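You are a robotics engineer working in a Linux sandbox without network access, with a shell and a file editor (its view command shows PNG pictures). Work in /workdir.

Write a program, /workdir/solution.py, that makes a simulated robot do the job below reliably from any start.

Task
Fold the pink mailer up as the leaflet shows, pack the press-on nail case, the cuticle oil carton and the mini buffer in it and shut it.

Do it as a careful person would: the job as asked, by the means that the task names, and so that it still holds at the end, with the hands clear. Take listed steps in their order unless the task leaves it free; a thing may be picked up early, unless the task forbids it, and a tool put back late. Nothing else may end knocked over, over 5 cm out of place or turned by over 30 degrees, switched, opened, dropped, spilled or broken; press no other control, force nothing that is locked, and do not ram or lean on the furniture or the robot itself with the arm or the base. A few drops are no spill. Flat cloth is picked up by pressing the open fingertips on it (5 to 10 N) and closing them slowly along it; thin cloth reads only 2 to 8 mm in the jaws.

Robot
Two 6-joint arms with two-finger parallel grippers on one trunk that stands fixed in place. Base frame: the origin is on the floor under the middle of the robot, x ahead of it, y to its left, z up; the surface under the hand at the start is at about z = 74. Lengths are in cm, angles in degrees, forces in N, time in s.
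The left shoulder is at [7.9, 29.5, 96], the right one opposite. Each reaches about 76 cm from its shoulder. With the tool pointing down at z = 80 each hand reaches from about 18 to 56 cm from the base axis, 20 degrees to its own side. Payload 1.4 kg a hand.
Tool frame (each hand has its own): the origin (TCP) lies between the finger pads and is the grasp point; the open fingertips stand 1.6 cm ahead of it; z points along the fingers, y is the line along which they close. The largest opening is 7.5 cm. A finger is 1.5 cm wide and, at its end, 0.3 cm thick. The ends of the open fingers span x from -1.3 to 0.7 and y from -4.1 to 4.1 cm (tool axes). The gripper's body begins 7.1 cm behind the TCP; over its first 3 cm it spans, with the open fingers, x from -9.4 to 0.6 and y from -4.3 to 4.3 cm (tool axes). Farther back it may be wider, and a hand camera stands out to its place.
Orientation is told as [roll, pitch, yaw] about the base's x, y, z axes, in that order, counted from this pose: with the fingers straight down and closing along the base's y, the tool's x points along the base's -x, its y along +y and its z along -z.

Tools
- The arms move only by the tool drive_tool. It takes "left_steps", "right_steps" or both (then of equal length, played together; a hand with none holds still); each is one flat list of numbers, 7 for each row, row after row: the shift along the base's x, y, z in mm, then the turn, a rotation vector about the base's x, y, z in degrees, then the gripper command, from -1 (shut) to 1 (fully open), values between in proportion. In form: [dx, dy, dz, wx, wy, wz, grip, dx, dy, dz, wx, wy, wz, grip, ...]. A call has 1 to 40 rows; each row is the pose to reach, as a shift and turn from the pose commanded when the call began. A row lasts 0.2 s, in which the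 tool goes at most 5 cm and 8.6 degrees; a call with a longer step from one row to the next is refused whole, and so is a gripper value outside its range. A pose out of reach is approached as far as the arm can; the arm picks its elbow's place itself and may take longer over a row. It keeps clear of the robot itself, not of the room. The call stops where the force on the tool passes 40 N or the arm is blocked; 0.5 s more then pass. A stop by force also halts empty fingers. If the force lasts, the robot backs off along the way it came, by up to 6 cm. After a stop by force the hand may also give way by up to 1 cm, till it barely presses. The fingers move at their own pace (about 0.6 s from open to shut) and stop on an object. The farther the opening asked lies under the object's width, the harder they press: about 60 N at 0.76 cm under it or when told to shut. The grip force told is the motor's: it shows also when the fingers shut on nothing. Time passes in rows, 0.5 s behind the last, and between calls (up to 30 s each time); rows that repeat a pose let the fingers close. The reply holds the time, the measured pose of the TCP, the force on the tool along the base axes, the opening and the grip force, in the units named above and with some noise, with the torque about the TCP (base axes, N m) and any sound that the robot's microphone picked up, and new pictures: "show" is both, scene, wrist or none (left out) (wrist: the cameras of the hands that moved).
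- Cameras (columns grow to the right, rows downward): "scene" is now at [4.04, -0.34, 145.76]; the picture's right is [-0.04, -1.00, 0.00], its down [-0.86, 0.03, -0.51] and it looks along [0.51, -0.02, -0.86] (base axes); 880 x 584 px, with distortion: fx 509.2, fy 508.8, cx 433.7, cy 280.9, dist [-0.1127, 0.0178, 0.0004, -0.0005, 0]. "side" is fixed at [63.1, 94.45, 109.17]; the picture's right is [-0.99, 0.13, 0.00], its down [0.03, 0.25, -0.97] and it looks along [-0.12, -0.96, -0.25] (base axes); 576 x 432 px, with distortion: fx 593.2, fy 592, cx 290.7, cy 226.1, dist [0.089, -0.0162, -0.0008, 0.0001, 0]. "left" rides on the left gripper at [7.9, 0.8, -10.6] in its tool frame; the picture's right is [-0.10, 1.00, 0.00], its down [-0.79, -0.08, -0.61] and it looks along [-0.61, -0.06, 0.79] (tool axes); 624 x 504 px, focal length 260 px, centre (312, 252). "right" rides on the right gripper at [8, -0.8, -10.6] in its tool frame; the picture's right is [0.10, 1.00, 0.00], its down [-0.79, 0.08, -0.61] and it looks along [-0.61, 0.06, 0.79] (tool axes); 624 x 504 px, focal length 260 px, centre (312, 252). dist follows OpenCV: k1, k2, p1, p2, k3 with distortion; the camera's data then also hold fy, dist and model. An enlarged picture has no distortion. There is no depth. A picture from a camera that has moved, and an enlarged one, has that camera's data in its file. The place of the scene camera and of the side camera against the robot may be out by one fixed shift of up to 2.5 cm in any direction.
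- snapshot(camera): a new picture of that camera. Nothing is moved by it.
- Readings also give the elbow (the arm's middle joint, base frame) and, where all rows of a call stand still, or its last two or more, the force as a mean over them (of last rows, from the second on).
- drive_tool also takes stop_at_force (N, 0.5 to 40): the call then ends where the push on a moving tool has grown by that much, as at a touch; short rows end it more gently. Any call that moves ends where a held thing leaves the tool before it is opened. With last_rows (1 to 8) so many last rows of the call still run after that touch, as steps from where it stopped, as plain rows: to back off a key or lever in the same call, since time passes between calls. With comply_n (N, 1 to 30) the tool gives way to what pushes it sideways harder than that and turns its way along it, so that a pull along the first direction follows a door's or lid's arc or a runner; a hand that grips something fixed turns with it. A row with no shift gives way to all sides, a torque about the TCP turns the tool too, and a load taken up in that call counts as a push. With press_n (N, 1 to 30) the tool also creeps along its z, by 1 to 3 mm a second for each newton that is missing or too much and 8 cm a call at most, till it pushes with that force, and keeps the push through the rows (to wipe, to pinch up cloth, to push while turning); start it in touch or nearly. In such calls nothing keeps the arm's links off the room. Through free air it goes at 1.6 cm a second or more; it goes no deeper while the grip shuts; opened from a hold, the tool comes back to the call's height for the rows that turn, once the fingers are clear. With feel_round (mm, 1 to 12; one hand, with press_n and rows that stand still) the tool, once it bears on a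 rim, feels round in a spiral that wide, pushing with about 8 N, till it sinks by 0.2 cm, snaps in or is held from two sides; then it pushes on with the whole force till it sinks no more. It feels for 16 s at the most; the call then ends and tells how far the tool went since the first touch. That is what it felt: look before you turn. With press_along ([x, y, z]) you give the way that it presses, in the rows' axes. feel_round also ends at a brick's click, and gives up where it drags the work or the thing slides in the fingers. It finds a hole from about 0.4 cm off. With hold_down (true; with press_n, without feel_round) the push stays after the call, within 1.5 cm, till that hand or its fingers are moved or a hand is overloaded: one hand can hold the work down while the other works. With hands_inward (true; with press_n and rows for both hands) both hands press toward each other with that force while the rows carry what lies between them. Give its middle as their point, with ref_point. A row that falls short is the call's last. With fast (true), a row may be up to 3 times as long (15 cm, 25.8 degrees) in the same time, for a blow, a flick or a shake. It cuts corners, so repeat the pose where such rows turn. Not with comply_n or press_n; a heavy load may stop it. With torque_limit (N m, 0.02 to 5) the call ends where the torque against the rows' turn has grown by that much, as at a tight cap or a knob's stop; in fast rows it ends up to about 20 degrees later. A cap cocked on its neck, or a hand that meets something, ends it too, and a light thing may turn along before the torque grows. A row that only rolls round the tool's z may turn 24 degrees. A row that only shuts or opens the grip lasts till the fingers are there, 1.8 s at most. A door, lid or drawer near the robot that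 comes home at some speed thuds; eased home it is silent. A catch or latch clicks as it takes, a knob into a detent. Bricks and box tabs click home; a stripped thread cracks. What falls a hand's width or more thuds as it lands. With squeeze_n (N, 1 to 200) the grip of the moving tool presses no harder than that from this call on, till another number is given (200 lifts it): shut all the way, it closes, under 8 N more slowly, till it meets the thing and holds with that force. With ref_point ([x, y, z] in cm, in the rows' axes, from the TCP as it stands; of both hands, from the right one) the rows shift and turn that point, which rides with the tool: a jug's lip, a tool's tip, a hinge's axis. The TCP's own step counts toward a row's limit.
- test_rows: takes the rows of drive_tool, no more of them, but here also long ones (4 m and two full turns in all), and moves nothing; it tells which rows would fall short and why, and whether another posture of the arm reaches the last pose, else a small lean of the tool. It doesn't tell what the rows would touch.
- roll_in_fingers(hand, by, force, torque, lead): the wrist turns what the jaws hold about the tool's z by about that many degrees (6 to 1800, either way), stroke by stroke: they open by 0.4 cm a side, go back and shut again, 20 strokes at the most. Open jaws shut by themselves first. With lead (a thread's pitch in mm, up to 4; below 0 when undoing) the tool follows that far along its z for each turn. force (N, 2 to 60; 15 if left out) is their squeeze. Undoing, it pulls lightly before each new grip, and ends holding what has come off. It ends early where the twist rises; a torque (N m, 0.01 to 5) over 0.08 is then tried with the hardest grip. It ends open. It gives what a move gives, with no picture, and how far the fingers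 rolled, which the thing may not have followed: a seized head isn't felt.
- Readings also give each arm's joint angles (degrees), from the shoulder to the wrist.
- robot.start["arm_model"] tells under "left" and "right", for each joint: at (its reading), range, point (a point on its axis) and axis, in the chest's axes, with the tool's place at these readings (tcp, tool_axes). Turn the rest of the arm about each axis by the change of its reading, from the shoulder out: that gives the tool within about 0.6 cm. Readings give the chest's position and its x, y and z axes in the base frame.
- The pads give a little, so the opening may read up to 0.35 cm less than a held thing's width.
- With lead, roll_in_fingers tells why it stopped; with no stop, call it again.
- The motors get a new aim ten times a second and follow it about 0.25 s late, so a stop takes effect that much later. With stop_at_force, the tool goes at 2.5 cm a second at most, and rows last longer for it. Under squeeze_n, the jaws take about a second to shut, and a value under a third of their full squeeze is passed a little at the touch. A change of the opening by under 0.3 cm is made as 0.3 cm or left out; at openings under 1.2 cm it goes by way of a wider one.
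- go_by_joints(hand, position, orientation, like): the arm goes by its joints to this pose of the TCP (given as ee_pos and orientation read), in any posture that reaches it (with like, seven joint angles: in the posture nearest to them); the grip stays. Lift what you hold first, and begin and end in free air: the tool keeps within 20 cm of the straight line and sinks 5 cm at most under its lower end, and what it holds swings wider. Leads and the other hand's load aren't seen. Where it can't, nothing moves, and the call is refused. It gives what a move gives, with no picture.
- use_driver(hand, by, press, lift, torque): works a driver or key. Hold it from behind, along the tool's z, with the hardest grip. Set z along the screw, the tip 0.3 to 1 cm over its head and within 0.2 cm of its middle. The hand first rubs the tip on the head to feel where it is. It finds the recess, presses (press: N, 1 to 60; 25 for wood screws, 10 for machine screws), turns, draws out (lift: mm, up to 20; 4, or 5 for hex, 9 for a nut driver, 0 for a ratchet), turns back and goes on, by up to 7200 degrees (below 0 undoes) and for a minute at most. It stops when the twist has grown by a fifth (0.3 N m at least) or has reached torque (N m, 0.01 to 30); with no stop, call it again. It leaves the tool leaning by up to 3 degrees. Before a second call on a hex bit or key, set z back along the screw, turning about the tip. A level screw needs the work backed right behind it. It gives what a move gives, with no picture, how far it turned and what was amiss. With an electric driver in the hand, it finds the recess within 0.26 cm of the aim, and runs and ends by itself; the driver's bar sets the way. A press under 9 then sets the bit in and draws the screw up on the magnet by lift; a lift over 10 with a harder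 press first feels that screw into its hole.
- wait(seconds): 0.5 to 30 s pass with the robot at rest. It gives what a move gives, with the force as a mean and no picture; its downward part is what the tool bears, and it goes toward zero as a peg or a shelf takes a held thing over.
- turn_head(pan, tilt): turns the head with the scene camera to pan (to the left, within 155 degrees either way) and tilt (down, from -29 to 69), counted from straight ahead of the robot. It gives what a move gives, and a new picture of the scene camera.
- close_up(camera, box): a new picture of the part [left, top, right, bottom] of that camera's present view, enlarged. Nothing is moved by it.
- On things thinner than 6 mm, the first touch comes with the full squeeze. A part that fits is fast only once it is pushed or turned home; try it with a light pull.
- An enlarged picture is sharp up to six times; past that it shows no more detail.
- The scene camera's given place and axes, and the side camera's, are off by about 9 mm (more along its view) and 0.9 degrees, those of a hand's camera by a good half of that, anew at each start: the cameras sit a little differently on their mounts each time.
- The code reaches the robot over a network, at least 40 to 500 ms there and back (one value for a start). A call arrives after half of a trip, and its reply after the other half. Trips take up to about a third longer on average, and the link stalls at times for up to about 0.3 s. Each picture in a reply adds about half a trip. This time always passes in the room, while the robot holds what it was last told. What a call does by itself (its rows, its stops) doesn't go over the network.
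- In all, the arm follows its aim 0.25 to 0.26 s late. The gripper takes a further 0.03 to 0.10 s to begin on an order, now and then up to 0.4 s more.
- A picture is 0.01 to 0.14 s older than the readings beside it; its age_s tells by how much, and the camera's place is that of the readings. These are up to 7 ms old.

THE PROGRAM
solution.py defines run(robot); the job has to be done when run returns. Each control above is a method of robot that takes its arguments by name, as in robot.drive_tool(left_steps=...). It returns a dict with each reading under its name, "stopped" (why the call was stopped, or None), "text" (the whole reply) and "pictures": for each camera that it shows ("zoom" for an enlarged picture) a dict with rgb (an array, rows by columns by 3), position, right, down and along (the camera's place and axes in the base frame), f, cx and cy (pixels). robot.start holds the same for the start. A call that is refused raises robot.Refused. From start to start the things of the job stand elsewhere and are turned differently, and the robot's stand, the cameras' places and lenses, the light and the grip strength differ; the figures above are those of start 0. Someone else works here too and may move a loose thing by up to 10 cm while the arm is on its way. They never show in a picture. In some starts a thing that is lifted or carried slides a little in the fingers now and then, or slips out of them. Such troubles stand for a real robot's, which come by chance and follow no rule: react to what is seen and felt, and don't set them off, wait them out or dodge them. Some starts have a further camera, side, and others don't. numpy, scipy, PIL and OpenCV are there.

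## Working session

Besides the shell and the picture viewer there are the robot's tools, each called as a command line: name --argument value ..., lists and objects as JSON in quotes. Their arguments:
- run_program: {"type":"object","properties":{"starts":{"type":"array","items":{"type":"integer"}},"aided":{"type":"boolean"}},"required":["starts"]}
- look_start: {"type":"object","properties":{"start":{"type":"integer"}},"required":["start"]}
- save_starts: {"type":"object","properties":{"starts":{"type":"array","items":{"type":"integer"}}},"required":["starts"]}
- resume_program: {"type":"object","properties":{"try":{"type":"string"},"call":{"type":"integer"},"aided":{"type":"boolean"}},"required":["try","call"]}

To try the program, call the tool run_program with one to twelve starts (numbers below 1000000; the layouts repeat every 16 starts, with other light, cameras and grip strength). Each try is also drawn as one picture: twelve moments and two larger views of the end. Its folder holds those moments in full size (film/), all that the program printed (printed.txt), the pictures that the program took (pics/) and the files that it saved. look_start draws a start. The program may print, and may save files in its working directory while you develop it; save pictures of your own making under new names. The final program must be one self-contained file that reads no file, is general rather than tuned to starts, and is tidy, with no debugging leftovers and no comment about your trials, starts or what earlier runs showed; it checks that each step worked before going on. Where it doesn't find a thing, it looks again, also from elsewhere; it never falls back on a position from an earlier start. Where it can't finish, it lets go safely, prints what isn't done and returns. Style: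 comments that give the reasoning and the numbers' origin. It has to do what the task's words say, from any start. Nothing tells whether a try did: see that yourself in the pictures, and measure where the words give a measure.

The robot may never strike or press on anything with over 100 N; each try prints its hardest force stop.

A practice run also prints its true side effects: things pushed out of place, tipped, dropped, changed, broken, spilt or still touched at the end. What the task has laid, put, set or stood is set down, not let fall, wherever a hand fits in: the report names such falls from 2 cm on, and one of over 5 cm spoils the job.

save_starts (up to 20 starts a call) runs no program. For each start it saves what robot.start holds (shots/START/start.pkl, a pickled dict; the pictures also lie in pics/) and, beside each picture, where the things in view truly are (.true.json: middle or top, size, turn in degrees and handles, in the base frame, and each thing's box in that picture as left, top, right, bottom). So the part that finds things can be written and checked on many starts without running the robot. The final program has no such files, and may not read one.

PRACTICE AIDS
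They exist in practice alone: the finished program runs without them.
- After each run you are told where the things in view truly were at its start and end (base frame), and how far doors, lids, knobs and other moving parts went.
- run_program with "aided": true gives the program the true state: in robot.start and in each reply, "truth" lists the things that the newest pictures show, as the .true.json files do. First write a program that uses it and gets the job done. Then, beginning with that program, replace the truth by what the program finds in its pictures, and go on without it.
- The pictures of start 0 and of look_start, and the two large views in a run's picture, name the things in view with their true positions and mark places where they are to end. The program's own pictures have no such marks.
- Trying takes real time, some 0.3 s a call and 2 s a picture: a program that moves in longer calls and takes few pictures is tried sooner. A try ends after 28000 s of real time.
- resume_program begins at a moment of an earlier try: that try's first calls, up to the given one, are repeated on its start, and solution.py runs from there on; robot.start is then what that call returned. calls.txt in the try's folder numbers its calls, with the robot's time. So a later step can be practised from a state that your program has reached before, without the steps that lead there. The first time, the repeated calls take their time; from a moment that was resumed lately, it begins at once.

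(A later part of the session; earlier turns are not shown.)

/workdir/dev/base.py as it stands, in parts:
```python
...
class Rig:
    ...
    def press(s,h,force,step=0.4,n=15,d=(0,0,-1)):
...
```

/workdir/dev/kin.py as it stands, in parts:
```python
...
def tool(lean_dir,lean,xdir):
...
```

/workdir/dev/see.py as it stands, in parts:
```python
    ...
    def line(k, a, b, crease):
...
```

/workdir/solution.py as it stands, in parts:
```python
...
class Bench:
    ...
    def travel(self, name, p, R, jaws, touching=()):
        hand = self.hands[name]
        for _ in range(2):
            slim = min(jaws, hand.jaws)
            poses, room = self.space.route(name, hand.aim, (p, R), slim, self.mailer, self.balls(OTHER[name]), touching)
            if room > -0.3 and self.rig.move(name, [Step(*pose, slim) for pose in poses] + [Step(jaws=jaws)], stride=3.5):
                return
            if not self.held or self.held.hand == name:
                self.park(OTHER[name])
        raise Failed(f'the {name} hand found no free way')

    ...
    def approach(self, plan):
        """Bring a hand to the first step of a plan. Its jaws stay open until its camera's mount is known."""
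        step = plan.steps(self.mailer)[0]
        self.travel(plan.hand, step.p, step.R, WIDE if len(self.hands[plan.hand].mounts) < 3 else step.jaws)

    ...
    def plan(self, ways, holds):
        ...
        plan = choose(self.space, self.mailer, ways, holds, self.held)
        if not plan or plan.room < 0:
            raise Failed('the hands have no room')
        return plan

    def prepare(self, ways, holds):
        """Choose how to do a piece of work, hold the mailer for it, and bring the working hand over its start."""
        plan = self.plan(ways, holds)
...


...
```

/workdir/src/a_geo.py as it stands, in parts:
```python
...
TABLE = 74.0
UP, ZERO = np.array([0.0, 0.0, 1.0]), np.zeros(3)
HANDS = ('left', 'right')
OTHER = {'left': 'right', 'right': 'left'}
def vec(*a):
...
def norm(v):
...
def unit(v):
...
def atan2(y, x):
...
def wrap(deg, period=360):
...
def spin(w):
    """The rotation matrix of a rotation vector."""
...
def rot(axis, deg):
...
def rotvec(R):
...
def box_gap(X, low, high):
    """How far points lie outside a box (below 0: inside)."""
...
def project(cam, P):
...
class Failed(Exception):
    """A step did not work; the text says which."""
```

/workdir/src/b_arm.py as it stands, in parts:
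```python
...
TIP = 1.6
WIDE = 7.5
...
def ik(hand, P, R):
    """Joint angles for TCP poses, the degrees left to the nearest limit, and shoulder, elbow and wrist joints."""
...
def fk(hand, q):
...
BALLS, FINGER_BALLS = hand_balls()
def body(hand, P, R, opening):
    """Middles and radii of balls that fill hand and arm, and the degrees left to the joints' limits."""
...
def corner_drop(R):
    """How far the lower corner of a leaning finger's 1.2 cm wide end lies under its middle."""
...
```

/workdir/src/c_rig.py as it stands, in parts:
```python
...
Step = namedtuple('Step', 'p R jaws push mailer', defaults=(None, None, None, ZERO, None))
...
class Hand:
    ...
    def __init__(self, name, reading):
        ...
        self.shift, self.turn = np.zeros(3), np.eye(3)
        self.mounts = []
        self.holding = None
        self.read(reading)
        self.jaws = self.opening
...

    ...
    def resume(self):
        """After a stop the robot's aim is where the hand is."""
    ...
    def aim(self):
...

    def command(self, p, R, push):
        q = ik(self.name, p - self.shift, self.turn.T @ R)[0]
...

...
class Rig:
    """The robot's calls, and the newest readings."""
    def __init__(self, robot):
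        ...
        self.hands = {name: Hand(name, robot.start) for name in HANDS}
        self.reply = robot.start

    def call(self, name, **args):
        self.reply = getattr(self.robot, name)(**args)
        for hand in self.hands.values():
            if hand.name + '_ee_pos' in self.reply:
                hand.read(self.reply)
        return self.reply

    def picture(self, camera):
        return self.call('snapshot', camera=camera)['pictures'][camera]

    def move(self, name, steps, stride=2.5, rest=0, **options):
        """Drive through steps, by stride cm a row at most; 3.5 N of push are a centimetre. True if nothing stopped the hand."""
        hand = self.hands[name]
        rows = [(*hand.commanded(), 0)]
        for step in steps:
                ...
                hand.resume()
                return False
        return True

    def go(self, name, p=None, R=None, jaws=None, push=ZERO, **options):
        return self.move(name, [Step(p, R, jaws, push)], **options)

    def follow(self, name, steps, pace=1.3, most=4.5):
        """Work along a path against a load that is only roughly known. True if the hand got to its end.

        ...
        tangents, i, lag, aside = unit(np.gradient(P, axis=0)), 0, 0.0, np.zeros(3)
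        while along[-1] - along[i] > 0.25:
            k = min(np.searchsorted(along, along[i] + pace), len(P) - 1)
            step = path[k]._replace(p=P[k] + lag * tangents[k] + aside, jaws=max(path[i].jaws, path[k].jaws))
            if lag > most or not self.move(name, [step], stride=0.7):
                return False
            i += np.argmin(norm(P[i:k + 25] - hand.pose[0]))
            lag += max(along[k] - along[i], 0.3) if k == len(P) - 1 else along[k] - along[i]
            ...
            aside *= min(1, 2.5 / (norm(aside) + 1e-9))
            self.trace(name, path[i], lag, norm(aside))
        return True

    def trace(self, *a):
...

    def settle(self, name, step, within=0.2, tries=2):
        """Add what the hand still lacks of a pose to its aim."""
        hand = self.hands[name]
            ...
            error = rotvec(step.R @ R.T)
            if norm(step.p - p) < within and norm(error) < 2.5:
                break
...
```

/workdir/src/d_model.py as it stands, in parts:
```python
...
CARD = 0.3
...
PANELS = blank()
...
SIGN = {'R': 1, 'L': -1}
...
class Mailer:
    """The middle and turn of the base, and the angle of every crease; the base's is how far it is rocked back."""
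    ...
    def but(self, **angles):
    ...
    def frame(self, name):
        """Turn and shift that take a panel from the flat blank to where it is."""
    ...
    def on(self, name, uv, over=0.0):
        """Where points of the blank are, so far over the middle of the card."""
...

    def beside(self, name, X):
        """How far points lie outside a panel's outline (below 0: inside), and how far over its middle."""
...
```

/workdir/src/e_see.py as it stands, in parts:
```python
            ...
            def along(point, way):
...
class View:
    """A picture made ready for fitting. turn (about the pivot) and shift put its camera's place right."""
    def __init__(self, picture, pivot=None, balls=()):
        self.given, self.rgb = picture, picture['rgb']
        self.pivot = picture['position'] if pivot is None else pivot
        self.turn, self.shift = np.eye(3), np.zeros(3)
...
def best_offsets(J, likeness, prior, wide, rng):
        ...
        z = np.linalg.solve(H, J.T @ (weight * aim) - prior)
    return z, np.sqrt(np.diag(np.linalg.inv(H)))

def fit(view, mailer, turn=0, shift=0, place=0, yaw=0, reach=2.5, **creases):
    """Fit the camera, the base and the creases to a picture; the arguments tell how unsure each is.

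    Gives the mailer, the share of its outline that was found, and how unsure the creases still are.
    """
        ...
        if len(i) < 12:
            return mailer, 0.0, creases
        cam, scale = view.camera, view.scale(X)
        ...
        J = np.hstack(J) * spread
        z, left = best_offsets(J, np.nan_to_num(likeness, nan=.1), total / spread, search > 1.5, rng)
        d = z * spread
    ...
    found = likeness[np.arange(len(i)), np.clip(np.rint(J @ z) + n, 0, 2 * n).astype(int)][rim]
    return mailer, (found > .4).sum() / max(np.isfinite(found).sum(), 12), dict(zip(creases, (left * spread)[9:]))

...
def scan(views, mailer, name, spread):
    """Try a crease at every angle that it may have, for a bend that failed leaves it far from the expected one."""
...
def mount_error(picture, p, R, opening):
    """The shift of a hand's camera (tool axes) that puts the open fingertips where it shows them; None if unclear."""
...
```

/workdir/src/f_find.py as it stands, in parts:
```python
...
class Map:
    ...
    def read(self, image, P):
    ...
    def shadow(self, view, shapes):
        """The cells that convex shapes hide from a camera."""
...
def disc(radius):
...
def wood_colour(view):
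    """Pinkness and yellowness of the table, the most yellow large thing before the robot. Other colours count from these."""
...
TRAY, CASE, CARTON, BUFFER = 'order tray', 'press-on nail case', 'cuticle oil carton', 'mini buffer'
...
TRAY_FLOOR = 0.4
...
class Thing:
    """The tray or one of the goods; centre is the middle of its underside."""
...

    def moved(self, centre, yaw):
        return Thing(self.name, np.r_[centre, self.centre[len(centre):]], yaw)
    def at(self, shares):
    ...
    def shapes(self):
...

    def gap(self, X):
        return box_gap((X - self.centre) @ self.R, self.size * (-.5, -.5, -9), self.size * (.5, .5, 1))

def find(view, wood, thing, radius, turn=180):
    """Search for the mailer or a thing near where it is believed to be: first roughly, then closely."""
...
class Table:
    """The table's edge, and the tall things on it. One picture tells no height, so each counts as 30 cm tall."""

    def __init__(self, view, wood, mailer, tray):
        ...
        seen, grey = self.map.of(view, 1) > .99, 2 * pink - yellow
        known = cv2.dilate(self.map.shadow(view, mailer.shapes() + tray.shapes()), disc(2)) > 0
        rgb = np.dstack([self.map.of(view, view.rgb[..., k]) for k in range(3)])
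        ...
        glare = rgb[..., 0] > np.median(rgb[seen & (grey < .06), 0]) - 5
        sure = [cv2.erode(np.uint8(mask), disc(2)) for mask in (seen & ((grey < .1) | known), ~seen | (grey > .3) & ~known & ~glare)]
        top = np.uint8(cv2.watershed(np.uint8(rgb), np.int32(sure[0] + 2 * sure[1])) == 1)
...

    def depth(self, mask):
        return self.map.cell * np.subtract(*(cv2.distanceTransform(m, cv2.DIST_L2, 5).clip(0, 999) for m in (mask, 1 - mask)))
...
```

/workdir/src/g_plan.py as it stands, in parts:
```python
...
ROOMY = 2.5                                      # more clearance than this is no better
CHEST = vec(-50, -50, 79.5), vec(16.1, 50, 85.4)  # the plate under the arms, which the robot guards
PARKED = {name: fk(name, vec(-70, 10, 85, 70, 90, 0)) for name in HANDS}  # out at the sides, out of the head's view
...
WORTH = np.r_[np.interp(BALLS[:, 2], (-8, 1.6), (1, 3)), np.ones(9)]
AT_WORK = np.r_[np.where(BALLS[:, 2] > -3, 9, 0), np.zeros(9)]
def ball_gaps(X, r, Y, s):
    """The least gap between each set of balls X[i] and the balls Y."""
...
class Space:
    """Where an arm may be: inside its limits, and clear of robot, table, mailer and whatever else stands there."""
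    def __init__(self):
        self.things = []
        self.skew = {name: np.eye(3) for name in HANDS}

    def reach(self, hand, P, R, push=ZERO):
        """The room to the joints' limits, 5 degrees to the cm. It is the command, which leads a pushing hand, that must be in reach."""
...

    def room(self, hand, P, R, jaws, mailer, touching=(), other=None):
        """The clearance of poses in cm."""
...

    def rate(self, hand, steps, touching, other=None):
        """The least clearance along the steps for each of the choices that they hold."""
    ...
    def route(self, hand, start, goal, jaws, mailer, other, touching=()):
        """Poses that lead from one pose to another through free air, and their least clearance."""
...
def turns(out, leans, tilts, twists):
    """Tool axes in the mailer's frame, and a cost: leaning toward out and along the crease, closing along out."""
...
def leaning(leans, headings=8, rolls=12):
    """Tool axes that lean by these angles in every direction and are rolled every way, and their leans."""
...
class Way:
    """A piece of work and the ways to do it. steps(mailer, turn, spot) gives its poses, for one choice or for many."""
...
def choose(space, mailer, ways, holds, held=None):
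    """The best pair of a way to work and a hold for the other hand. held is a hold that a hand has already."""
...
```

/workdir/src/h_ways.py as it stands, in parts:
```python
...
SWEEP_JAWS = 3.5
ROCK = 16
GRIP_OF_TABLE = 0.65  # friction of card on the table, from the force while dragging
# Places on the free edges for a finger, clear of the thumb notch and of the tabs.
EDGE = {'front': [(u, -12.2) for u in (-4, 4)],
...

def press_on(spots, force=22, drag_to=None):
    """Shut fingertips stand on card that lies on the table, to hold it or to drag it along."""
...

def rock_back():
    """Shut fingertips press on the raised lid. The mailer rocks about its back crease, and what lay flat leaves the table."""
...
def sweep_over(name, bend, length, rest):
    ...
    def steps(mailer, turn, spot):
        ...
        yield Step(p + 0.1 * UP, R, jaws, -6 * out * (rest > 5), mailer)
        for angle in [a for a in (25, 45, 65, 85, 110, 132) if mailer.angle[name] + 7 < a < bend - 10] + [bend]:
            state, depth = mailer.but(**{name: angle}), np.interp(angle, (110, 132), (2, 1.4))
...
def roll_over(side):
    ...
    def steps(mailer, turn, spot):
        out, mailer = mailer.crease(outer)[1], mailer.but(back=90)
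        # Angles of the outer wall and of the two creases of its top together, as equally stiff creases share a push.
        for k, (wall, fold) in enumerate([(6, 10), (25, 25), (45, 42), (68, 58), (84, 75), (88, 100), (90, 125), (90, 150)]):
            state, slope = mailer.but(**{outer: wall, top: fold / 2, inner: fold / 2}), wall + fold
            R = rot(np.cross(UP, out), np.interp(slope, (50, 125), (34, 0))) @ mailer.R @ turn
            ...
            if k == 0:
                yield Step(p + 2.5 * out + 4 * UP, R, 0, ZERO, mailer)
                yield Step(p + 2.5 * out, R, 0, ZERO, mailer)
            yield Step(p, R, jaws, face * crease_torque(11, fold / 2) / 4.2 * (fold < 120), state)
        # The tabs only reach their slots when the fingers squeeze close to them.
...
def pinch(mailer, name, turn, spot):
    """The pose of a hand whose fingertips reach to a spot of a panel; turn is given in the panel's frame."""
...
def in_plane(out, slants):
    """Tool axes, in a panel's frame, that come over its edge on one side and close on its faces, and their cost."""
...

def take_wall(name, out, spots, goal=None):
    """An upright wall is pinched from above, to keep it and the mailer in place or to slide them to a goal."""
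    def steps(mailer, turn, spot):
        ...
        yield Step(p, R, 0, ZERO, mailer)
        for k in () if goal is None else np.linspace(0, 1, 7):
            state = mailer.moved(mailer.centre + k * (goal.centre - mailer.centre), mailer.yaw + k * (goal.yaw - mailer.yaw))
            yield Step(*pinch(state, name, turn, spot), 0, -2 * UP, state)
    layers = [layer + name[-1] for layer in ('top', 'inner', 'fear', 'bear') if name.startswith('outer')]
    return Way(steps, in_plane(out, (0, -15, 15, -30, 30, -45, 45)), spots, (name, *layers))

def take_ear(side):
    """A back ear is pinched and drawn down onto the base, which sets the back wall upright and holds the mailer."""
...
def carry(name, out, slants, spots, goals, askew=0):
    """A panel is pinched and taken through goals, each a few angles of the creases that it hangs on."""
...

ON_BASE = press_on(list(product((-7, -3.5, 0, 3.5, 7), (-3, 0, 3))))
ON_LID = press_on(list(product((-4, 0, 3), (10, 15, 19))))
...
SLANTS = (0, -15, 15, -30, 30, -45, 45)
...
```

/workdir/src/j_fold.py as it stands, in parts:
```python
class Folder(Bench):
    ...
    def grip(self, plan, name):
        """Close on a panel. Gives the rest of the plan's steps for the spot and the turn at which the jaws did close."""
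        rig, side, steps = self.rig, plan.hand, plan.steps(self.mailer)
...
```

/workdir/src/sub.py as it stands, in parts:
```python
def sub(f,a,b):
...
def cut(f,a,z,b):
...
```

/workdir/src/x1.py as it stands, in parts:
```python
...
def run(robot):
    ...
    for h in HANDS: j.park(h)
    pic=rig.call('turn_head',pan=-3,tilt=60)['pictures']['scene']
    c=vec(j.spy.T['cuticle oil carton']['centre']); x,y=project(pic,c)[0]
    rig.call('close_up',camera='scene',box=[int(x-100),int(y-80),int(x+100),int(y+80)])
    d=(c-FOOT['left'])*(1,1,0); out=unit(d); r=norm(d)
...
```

View /workdir/v/m.png

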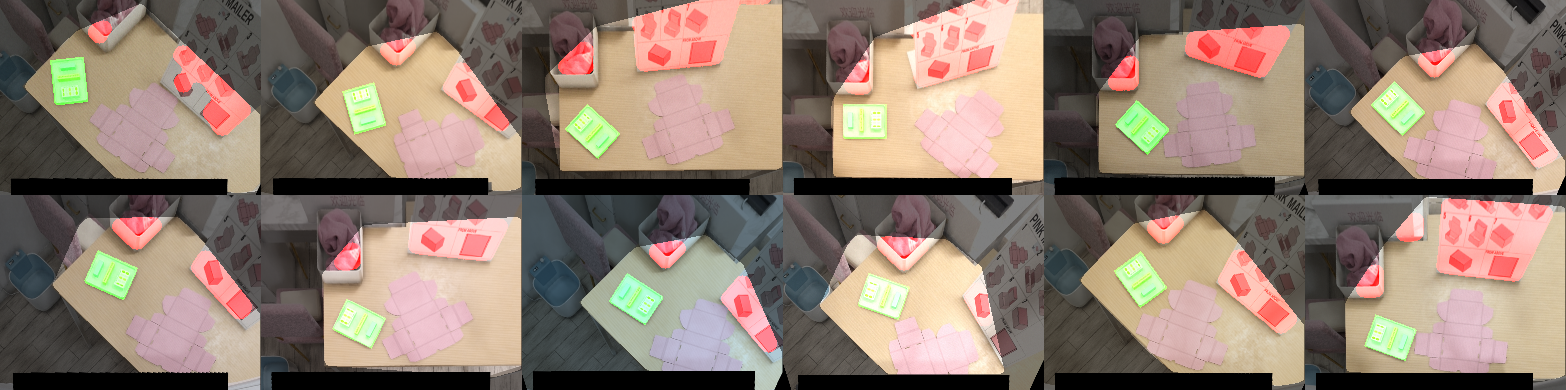

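```bash
cd /workdir/src; python3 - <<'E'
from sub import *
f='f_find.py'
sub(f,"known = cv2.dilate(self.map.shadow(view, mailer.shapes() + tray.shapes()), disc(2)) > 0","known = self.map.shadow(view, mailer.shapes() + tray.shapes())")
cut(f,"        sure = [cv2","    def depth",'''        other = (grey > .3) & ~glare & (cv2.dilate(known, disc(3)) == 0)
        sure = [cv2.erode(np.uint8(mask), disc(2)) for mask in (seen & ((grey < .1) | (known > 0)), ~seen | other)]
        top = cv2.morphologyEx(np.uint8(cv2.watershed(np.uint8(rgb), np.int32(sure[0] + 2 * sure[1])) == 1), cv2.MORPH_OPEN, disc(4))
        outline = max(cv2.findContours(top, cv2.RETR_EXTERNAL, cv2.CHAIN_APPROX_SIMPLE)[0], key=cv2.contourArea)
        free, whole = (cv2.fillPoly(0 * top, [line], 1) for line in (outline, cv2.convexHull(outline)))
        behind = cv2.morphologyEx((np.maximum.accumulate(free) - free) * seen, cv2.MORPH_OPEN, disc(8))
        self.inside, self.free = self.depth(whole), self.depth(1 - behind)

''')
sub(f,"The table's edge, and the tall things on it. One picture tells no height, so each counts as 30 cm tall.","The table's edge and its free part. One picture tells no height, so all behind that part counts as 30 cm tall.")
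sub(f,'''    def gap(self, X):
        return box_gap((X''','''    def underside(self):
        return self.at(list(product(np.linspace(-.5, .5, 7), np.linspace(-.5, .5, 7 if self.name == TRAY else 2), (0,))))

    def gap(self, X):
        return box_gap((X''')
f='c_rig.py'
sub(f,'''        self.mounts = []
        self.holding = None
''','''        self.mounts, self.fixes = [], np.zeros((0, 6))
''')
sub(f,'''    def command(self''','''    def put_right(self, shift, turn):
        self.shift, self.turn = self.shift + shift, turn @ self.turn
        self.fixes = np.vstack([self.fixes, np.r_[self.shift, rotvec(self.turn) @ self.raw[1]]])

    def expect(self, R):
        """In a new posture the best guess is the mean of the errors so far; their turn rides with the tool."""
        mean = self.fixes.sum(0) / (len(self.fixes) + 0.3)
        self.shift, self.turn = mean[:3], spin(R @ mean[3:])

    def command(self''')
sub(f,"        self.reply = robot.start\n","        self.clicks = 0\n")
cut(f,"    def call(self","    def picture",'''    def call(self, name, **args):
        try:
            reply = getattr(self.robot, name)(**args)
        except self.robot.Refused as refusal:
            for hand in self.hands.values():
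                hand.resume()
            raise Failed(f'the robot refused a call: {refusal}') from refusal
        for hand in self.hands.values():
            if hand.name + '_ee_pos' in reply:
                hand.read(reply)
        self.clicks += sum(line.count('click') for line in reply['text'].splitlines() if 'heard' in line)
        return reply

''')
sub(f,"3.5 N of push are a centimetre. True if nothing stopped the hand.","3.5 N of push count as a centimetre.")
sub(f,'''                return False
        return True

    def go''','''                raise Failed(f"the {name} hand stopped: {reply['stopped'] or 'out of reach'}")

    def go''')
sub(f,"        return self.move(name, [Step(p, R, jaws, push)]","        self.move(name, [Step(p, R, jaws, push)]")
sub(f,"True if the hand got to its end.","Gives the mailer as far as it was bent.")
sub(f,"        while along[-1] - along[i] > 0.25:","        while along[-1] - along[i] > 0.25 and lag < most:")
sub(f,'''            if lag > most or not self.move(name, [step], stride=0.7):
                return False
''','''            self.move(name, [step], stride=0.7)
''')
cut(f,"            self.trace(name","    def settle","        return path[i].mailer\n\n")
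sub(f,"if norm(step.p - p) < within and norm(error) < 2.5:","if norm(step.p - p) > 1.3 or (norm(step.p - p) < within and norm(error) < 2.5):")
sub(f,"of a pose to its aim.","of a pose to its aim. More than friction explains is a touch, and is left.")

f='g_plan.py'
sub(f,'''        self.things = []
''','''        self.table, self.things, self.loads = None, {}, {}
''')
cut(f,"    def room(self","    def rate(",'''    def gap(self, X, mailer, touching=(), allowance=0):
        """How far points are from the table, the mailer and the low things. Panels that lie flat are part of the table."""
        gaps = {name: mailer.gap(name, X) for name in PANELS if mailer.outline(name)[:, 2].max() > TABLE + 0.7}
        gaps.update({name: thing.gap(X) for name, thing in self.things.items()}, table=X[..., 2] - TABLE)
        return np.min([gap + allowance * (name in touching) for name, gap in gaps.items()], 0)

    def room(self, hand, P, R, jaws, mailer, touching=(), other=None):
        """The clearance of poses in cm."""
        X, r, _ = body(hand, P, R, jaws)
        near, far = self.gap(X, mailer, touching, AT_WORK), np.minimum(box_gap(X, *CHEST), self.table.gap(X))
        room = np.minimum(np.minimum((near - r) * WORTH, far - r).min(-1), self.reach(hand, P, R))
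        if hand in self.loads:
            room = np.minimum(room, 1.5 * self.gap(P[:, None] + self.loads[hand] @ np.swapaxes(R, -1, -2), mailer).min(-1))
        return room if other is None else np.minimum(room, ball_gaps(X, r, *other) - 1)

    def standing_room(self, mailer):
        """How far the mailer is from other things, and its base from the table's edge."""
        X = mailer.rims()
        gaps = [self.table.map.read(self.table.free, X), self.table.map.read(self.table.inside, mailer.outline('base')) + 2, box_gap(X, *CHEST)]
        return min(gap.min() for gap in gaps + [thing.gap(X) for thing in self.things.values()])

''')
sub('d_model.py','''    def beside(self''','''    def rims(self):
        return np.concatenate([P + k * (np.roll(P, 1, 0) - P) for P in self.shapes() for k in (0, .25, .5, .75)])

    def beside(self''')

f='h_ways.py'
cut(f,"def press_on(","def rock_back",'''def press_on(spots, force=22, path=(), tray=None):
    """Shut fingertips stand on the mailer's base or in the tray, to hold it or to drag it along a path."""
    def steps(mailer, turn, spot):
        thing = tray or mailer
        R = thing.R @ turn
        p = thing.centre + spot @ thing.R[:, :2].T + (TRAY_FLOOR if tray else CARD) * UP - R[..., 2] * TIP + corner_drop(R)
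        yield Step(p + (6 if tray else 4) * UP, R, 0, ZERO, mailer)
        yield Step(p + UP, R, 0, ZERO, mailer)
        yield Step(p, R, 0, -force * UP, mailer)
        for state, heading in zip(path, np.gradient([state.centre for state in path], axis=0) if path else ()):
            yield Step(p + state.centre - path[0].centre, R, 0, force * (GRIP_OF_TABLE * unit(heading) - UP), mailer if tray else state)
    R, lean = leaning((0, 15, 30, 45) if tray else (0, 11, 22, 32))
    return Way(steps, (R, 0.7 * (lean / 32) ** 2), spots, ('table', TRAY) if tray else ('table',))


''')
sub(f,"for a in (25, 45, 65, 85, 110, 132) if","for a in (25, 45, 65, 85, 110, 132, 152) if")
cut(f,"        out, mailer = mailer.crease(outer)[1], mailer.but(back=90)","            state, slope",'''        out, mailer, rest = mailer.crease(outer)[1], mailer.but(back=90), (mailer.angle[outer], mailer.angle[top] + mailer.angle[inner])
        # Angles of the outer wall and of the two creases of its top together, as equally stiff creases share a push.
        stages = np.clip([(6, 10), (25, 25), (45, 42), (68, 58), (84, 75), (88, 100), (90, 125), (90, 150)], np.minimum(rest, (90, 125)), None)
        for k, (wall, fold) in enumerate(np.unique(stages, axis=0)):
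''')
sub(f,'''                yield Step(p + 2.5 * out + 4 * UP, R, 0, ZERO, mailer)
                yield Step(p + 2.5 * out, R, 0, ZERO, mailer)
''','''                start = p + (2.5 * out if slope < 110 else 1.5 * UP)
                yield Step(start + 4 * UP, R, jaws, ZERO, mailer)
                yield Step(start, R, jaws, ZERO, mailer)
''')
sub(f,"def take_wall(name, out, spots, goal=None):","def take_wall(name, spots, path=()):")
sub(f,"or to slide them to a goal.","or to slide them along a path.")
cut(f,"        for k in () if goal is None else np.linspace(0, 1, 7):","    layers =",'''        for state in path:
            state = mailer.moved(state.centre, state.yaw)
            yield Step(*pinch(state, name, turn, spot), 0, -2 * UP, state)
''')
sub(f,"return Way(steps, in_plane(out, (0, -15, 15, -30, 30, -45, 45)), spots, (name, *layers))","return Way(steps, in_plane(PANELS[name][2], SLANTS), spots, (name, *layers))")
s=open(f).read().replace("(0, -15, 15, -30, 30, -45, 45))","SLANTS)"); open(f,'w').write(s)
sub(f,"ROCK = 16\n","ROCK = 16\nSLANTS = (0, -15, 15, -30, 30, -45, 45)\n")
cut(f,"ON_BASE = press_on",None,'''def pick_and_put(thing, goals):
    """Goods are taken by their long sides and set down at one of the goals, leaning alike along their length."""
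    width = thing.size[1]

    def steps(mailer, turn, spot):
        def pose(centre, Q, lean, jaws):
            R = Q @ spin(lean[..., None] * vec(1, 0, 0)) @ turn
            return centre + (0.3 + np.abs(R[..., 2:, 1]) * jaws / 2) * UP + corner_drop(R) - TIP * R[..., 2], R
        wide, k = min(WIDE, width + 2.8), np.int32(spot[..., 0])
        p, R = pose(thing.centre, thing.R, spot[..., 1], wide)
        yield Step(p + 7 * UP, R, wide, ZERO, mailer)
        yield Step(p + 2.3 * UP, R, wide, ZERO, mailer)
        yield Step(p, R, wide, ZERO, mailer)
        yield Step(*pose(thing.centre, thing.R, spot[..., 1], width), width, ZERO, mailer)
        p, R = pose(vec([goal.centre for goal in goals])[k], vec([goal.R for goal in goals])[k], spot[..., 2], width)
        yield Step(p + 7.7 * UP, R, width, ZERO, mailer)
        yield Step(p + 3 * UP, R, width + 0.9, ZERO, mailer)
        yield Step(p, R, width + 0.9, ZERO, mailer)
    # Jaws that lean across the thing still have to meet both its sides.
    most = atan2(1.0, width)
    spots = vec(list(product(range(len(goals)), (0, -most, most), (0, -8, 8))))
    turned = turns((0, 1), (0,), (0, -15, 15, -30, 30), (0, 180))
    cost = np.tile(np.abs(spots[:, 1]) / most * 0.7 + np.abs(spots[:, 2]) / 50, len(turned[0]))
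    return Way(steps, turned, spots, ('table', TRAY, thing.name), cost)


HANDLES = {'wingR': [(10.6, 18.5)], 'wingL': [(-10.6, 18.5)], 'front': [(u, -8.6) for u in (-6.5, -4, 4, 6.5)]}
ON_LID = {side: press_on(list(product(s * vec(-5, -1, 3), (10, 15, 19)))) for side, s in SIGN.items()}
BY_BACK = press_on(list(product((0, 2, 4, 6), (-2,))))
BY_FRONT = press_on(list(product((-3, 0, 3), (0, 2.5))), 17)
AT_SIDE = {side: take_wall('outer' + side, [(s * 12.6, v) for v in (-2, 0, 2)]) for side, s in SIGN.items()}
AT_FRONT = take_wall('front', HANDLES['front'])
AT_EAR = {side: take_ear(side) for side in SIGN}
BEND_TUCK = carry('tuck', (0, 1), SLANTS, [(u, 25.6) for u in (-4, 0, 4)], [{'lid': -85, 'tuck': 140}, {'lid': -55, 'tuck': 78}], 25)


''')
E
cat > i_bench.py <<'E'
# ---------------------------------------------------------------- keeping track

GAZES = ((-3, 60), (-25, 62), (22, 58), (-3, 45))  # pan and tilt; the first shows all that the hands can reach


class Eyes:
    """The head's camera tells where things are. A hand's camera tells where that hand is among them."""

    def __init__(self, robot):
        self.rig, self.space = Rig(robot), Space()
        self.hands = self.rig.hands
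        self.mailer = self.wood = self.gaze = self.head = None
        self.head_turn, self.head_shift = np.eye(3), np.zeros(3)

    def balls(self, name, pad=0.0):
        hand = self.hands[name]
        X, r, _ = body(name, *hand.pose, hand.opening)
        return X, r + pad

    def head_view(self, around=None, gaze=None):
        """The whole scene in a direction, or a close-up around some points."""
        if around is None:
            picture = self.rig.picture('scene') if gaze == self.gaze else self.rig.call('turn_head', pan=gaze[0], tilt=gaze[1])['pictures']['scene']
        else:
            px, size = project(self.head, around), self.head['rgb'].shape[1::-1]
            box = *np.clip(px.min(0) - 30, 0, np.subtract(size, 60)), *np.clip(px.max(0) + 30, 60, size)
            picture = self.rig.call('close_up', camera='scene', box=[int(a) for a in box])['pictures']['zoom']
        view = View(picture, None, [ball for name in HANDS for ball in zip(*self.balls(name, 1.0))])
        view.turn, view.shift = self.head_turn, self.head_shift
        plate = [(CHEST[1][0] + 1.5, y, CHEST[1][2]) for y in range(-45, 46, 5)] + [(0, y, CHEST[1][2]) for y in (45, -45)]
        cv2.fillPoly(view.blind, [np.int32(project(view.camera, vec(plate)))], 1)
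        if around is None:
            self.gaze, self.head = gaze, view.camera
        return view

    def hand_view(self, name):
        hand, picture = self.hands[name], self.rig.picture(name)
        p, R = hand.raw
        if hand.opening > 6 and len(hand.mounts) < 7:
            hand.mounts += [d for d in [mount_error(picture, p, R, hand.opening)] if d is not None]
        place = picture['position'] + R @ np.median(hand.mounts or [np.zeros(3)], 0)
        picture = {**picture, 'position': hand.pose[0] + hand.turn @ (place - p),
                   **{k: hand.turn @ picture[k] for k in ('right', 'down', 'along')}}
        own = list(zip(*self.balls(name, 0.45)))[:len(BALLS) - 4]
        return View(picture, hand.pose[0], own + list(zip(*self.balls(OTHER[name], 1.3))))

    def search(self, thing, view=None):
        """Find a thing near its last place or anywhere, turning the head if need be. Gives it and the view."""
        for gaze in GAZES:
            view = view or self.head_view(gaze=gaze)
            self.wood = self.wood or wood_colour(view)
            for radius, turn in ((13, 36), (42, 180)):
                found, score = find(view, self.wood, thing, radius, turn)
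                if score > (0.3 if thing.name == CASE else 0.45) + 0.2 * (turn < 180):
                    return found, view
            view = None
        raise Failed(f'the {thing.name} is not to be seen')

    def take_stock(self, **creases):
        """Find mailer, tray and table afresh. The head's camera is put where, on average, it agrees with the hands."""
        fixes = np.vstack([hand.fixes for hand in self.hands.values()])
        offset = fixes.sum(0) / max(len(fixes), 1) * (1, 1, 0, 0, 0, 0)
        self.head_shift = self.head_shift - offset[:3]
        for hand in self.hands.values():
            hand.fixes, hand.shift = hand.fixes - offset, hand.shift - offset[:3]
        mailer, view = self.search(self.mailer or Mailer((45, -5), 0))
        if self.mailer is None:
            # The flat blank's size and shape tell the camera's height and tilt.
            mailer = fit(view, mailer, turn=0.6, shift=1.5, place=9, yaw=9)[0]
            self.head_turn, self.head_shift = view.turn, view.shift
        else:
            close = self.head_view(mailer.rims())
            bent = {**{name: 3 for name, angle in mailer.angle.items() if angle and not name.startswith('top')}, **creases}
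            mailer = fit(close, mailer, place=1, yaw=3, **bent)[0]
            for name, spread in creases.items():
                mailer = scan([close], mailer, name, spread)
            mailer = fit(close, mailer, place=0.3, yaw=1, reach=1, **dict.fromkeys(bent, 3))[0]
        self.mailer, tray = mailer.settled(), self.search(self.space.things.get(TRAY) or Thing(TRAY, vec(55, 5, TABLE), 0), view)[0]
        self.space.things, self.space.table = {TRAY: tray}, Table(view, self.wood, mailer, tray)

    def register(self, name, view, **creases):
        """Fit a hand's view to the mailer. If that takes more than a hand is ever off, the mailer has been moved."""
        known = sum(len(hand.fixes) for hand in self.hands.values()) > 0
        mailer, found = fit(view, self.mailer, turn=2.5, shift=0.7, **creases) if known else (None, 0)
        if found < 0.7:
            view.turn, view.shift = np.eye(3), np.zeros(3)
            seen = find(view, wood_colour(view), self.mailer, 6, 12)[0]
            view.turn = rot(UP, self.mailer.yaw - seen.yaw)
            view.shift = self.mailer.centre - view.pivot - view.turn @ (seen.centre - view.pivot)
            mailer, found = fit(view, self.mailer, turn=2.5, shift=0.7, **creases)
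        if found < 0.5 or norm(self.hands[name].shift + view.shift) > (3.5 if len(self.hands[name].fixes) > 4 else 5.5):
            raise Failed(f'the {name} hand does not see the mailer where it was')
        return mailer

    def look(self, name, **creases):
        """Put a hand's pose right by what its camera shows of the mailer, and the creases that it is to work on."""
        view = self.hand_view(name)
        self.mailer = self.register(name, view, **creases).settled()
        self.hands[name].put_right(view.shift, view.turn)

    def measure(self, name, **creases):
        """See with two cameras what has become of the creases that a hand has worked on."""
        head, view = self.head_view(self.mailer.rims()), self.hand_view(name)
        mailer, found = fit(head, self.mailer, place=0.7, yaw=2.5, **creases)
        if found > 0.6:
            self.mailer = self.mailer.moved(mailer.centre, mailer.yaw)
        mailer = self.register(name, view, **creases)
        for crease, spread in creases.items():
            mailer = scan([head, view], mailer, crease, spread)
        self.mailer = fit(view, mailer, turn=1, shift=0.3, reach=1, **dict.fromkeys(creases, 3))[0].settled()
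        self.hands[name].put_right(view.shift, view.turn)


class Bench(Eyes):
    """Both hands at the mailer: getting about, holding it, and sliding it to where they can work on it."""

    held = None

    def travel(self, name, p, R, jaws=None):
        """Go to a pose through free air. With no jaws given, the grip stays as it is."""
        hand = self.hands[name]
        if norm(p - hand.aim[0]) > 15 or norm(rotvec(R @ hand.aim[1].T)) > 45:
            hand.expect(R)
        self.space.skew[name], slim = hand.turn, None if jaws is None else min(jaws, hand.jaws)
        for _ in range(2):
            poses, room = self.space.route(name, hand.aim, (p, R), hand.opening if slim is None else slim, self.mailer, self.balls(OTHER[name]))
            if room > -0.3:
                self.rig.move(name, [Step(*pose, slim) for pose in poses] + [Step(jaws=jaws)], stride=3.5)
                # Rows count from the last command, so an error in what that was would last.
                if norm(hand.pose[0] - p) > 0.6:
                    hand.joints = ik(name, *hand.raw)[0]
                return
            if not self.held or self.held.hand == name:
                self.park(OTHER[name])
        raise Failed(f'the {name} hand found no free way')

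    def park(self, name):
        hand = self.hands[name]
        if norm(hand.aim[0] - PARKED[name][0]) > 6:
            if self.mailer:
                poses, _ = self.space.route(name, hand.aim, PARKED[name], hand.jaws, self.mailer, self.balls(OTHER[name]))
            else:
                poses = zip(*fk(name, np.linspace(hand.joints, ik(name, *PARKED[name])[0], 12)))
            self.rig.move(name, [Step(*pose) for pose in poses] + [Step(jaws=WIDE)], stride=3.5, squeeze_n=200)

    def survey(self, **creases):
        self.let_go()
        for name in sorted(HANDS, key=lambda name: -self.hands[name].pose[0][2]):
            self.park(name)
        self.take_stock(**creases)

    def approach(self, plan):
        """Bring a hand to the first step of a plan. Its jaws stay open until its camera's mount is known."""
        step = plan.steps(self.mailer)[0]
        self.travel(plan.hand, step.p, step.R, WIDE if len(self.hands[plan.hand].mounts) < 3 else step.jaws)

    def touch_down(self, name, over, pressing):
        """Meet a surface at 2 cm a second, for a faster touch is a blow, and then press."""
        self.rig.move(name, [over])
        self.rig.move(name, [pressing._replace(push=-6 * UP)], stride=0.4)
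        self.rig.move(name, [pressing], stride=0.8)

    def grip(self, plan, name):
        """Close on a panel. Gives the rest of the plan's steps for the spot and the turn at which the jaws did close."""
        rig, hand, steps = self.rig, self.hands[plan.hand], plan.steps(self.mailer)
        rig.move(hand.name, steps[:2], stride=1.5)
        rig.settle(hand.name, steps[1])
        rig.go(hand.name, jaws=0)
        (p, R), (Q, t) = hand.pose, steps[2].mailer.frame(name)
        if norm(p - steps[1].p) > 2:
            raise Failed('the jaws did not get over the card')
        return list(plan.way.steps(self.mailer, Q.T @ R, ((p + TIP * R[:, 2] - t) @ Q)[:2]))[2:]

    def hold(self, plan):
        self.approach(plan)
        if plan.way.touching[0] == 'table':
            self.look(plan.hand)
            steps = plan.steps(self.mailer)
            self.touch_down(plan.hand, *steps[1:3])
            self.rig.move(plan.hand, steps[3:], stride=1.5)
        else:
            self.look(plan.hand, **{plan.way.touching[0]: 4})
            steps = self.grip(plan, plan.way.touching[0])
            self.rig.move(plan.hand, steps[1:], stride=1.0)
        self.held, self.mailer = plan, steps[-1].mailer

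    def let_go(self):
        if self.held:
            name, pinched, self.held = self.held.hand, self.held.way.touching[0] != 'table', None
            p, R = self.hands[name].pose
            if pinched:
                self.rig.move(name, [Step(p, R), Step(jaws=3)], rest=3)
                self.rig.go(name, p - 6 * R[:, 2])
            else:
                self.rig.move(name, [Step(p + 0.5 * UP, R), Step(p + 4 * UP)])

    def back_off(self):
        """Whatever the hands were about: ease the push, open the jaws, and draw the fingers out along their length."""
        holder, self.held, self.space.loads = self.held and self.held.hand, None, {}
        for name in sorted(HANDS, key=lambda name: name == holder):
            hand = self.hands[name]
            p, R = hand.pose
            if self.mailer and self.space.gap(p + TIP * R[:, 2], self.mailer) < 4.5:
                pinching = any(self.mailer.gap(panel, p + 0.5 * R[:, 2]) < 0.8 for panel in PANELS)
                self.rig.move(name, [Step(p, R), Step(jaws=max(hand.opening + 1, 3.5 * pinching))], rest=3)
                self.rig.go(name, p - 6 * R[:, 2], stride=1.2)

    def plan(self, ways, holds):
        plan = choose(self.space, self.mailer, ways, holds, self.held)
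        if not plan or plan.room < 0:
            raise Failed('the hands have no room')
        return plan

    def prepare(self, ways, holds):
        """Choose how to do a piece of work, hold the mailer for it, and bring the working hand over its start."""
        plan = self.plan(ways, holds)
        old, new = self.held, plan.hold
        if not (old and new and (old.way, old.i, old.hand) == (new.way, new.i, new.hand)):
            self.let_go()
            self.park(plan.hand if new else OTHER[plan.hand])
            if new:
                self.hold(new)
        self.approach(plan)
        return plan

    def stand(self, home, works):
        """Slide the mailer to a place near home where the hands have room for these works, unless it is at one."""
        for _ in range(4):
            goal = best_stand(self.space, self.mailer, home, works)
            if goal is self.mailer:
                return
            plan = plan_slide(self.space, self.mailer, goal)
            self.let_go()
            self.park(OTHER[plan.hand])
            self.hold(plan)
            self.survey()


E
cat >> h_ways.py <<'E'
# ---------------------------------------------------------------- where to work

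def apart(mailer, pose):
    """How far the mailer is from a pose; 4 degrees count as a centimetre."""
    return norm(np.r_[mailer.centre[:2] - pose[:2], wrap(mailer.yaw - pose[2]) / 4])


def handles(mailer):
    """The panels by which the mailer can be slid and turned."""
    return ['front'] if mailer.angle['front'] > 55 else [name for name in ('wingR', 'wingL') if mailer.angle[name] > 55]


def best_stand(space, mailer, home, works):
    """A pose near home with room for all works, each given as the angles that it starts from, its ways and its holds."""
    def room(state, floor):
        least = ROOMY
        for k, (angles, ways, holds) in enumerate(works):
            plan = choose(space, state.but(**angles), ways, holds)
            least = min(least, plan.room if plan else -1)
            if least <= floor:
                works.insert(0, works.pop(k))
                break
        return least
    works = list(works)
    best = room(mailer, -1) + 0.5 - 0.1 * max(apart(mailer, home) - 7, 0), mailer
    yaws = home[2] + np.arange(-40, 41, 10) if handles(mailer) else [mailer.yaw]
    states = [mailer.moved(vec(home[:2]) + shift, yaw) for shift in product(range(-12, 13, 3), repeat=2) for yaw in yaws]
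    free = (state for state in sorted(states, key=lambda state: apart(state, home)) if space.standing_room(state) > 1)
    for k, state in zip(range(70), free):
        # The longer the search, the less room will do.
        if best[0] > 1.2 - k / 90:
            break
        best = max(best, (room(state, best[0]), state), key=lambda pair: pair[0])
    return best[1]


def plan_slide(space, mailer, goal):
    """The grip that slides the mailer toward a goal, or as far as one grip reaches, on a curve that touches nothing."""
    def curve(bulge):
        return [mailer.moved(mailer.centre[:2] + k * (goal.centre - mailer.centre)[:2] + 4 * k * (1 - k) * vec(bulge),
                             mailer.yaw + k * wrap(goal.yaw - mailer.yaw)) for k in np.linspace(0, 1, 9)]
    path = curve(max(product((0, -3, 3, -7, 7), repeat=2),
                     key=lambda bulge: sum(min(space.standing_room(state), 1.5) for state in curve(bulge)) - norm(bulge) / 10))
    for n in (9, 7, 5, 3):
        ways = [take_wall(name, HANDLES[name], path[:n]) for name in handles(mailer)]
        plan = choose(space, mailer, ways or [press_on(list(product((-5, 0, 5), (-3, 3, 9))), 12, path[:n])], [])
        if plan and plan.room > 0.4:
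            return plan
    raise Failed('no hand can slide the mailer to where there is room')


E
python3 - <<'E'
from sub import *
sub('d_model.py','''    def moved(self''','''    def settled(self):
        """A crease that seems to be open by less than can be measured lies flat."""
        return self.but(**{name: 0.0 for name, angle in self.angle.items() if abs(angle) < 7})

    def moved(self''')
f='e_see.py'
sub(f,"Gives the mailer, the share of its outline that was found, and how unsure the creases still are.","Gives the mailer, and the share of its outline that was found.")
sub(f,"return mailer, 0.0, creases","return mailer, 0.0")
sub(f,"z, left = best_offsets","z = best_offsets")
sub(f,", 12), dict(zip(creases, (left * spread)[9:]))",", 12)")
sub(f,"    return z, np.sqrt(np.diag(np.linalg.inv(H)))","    return z")
E
```

```text
(no output)
```

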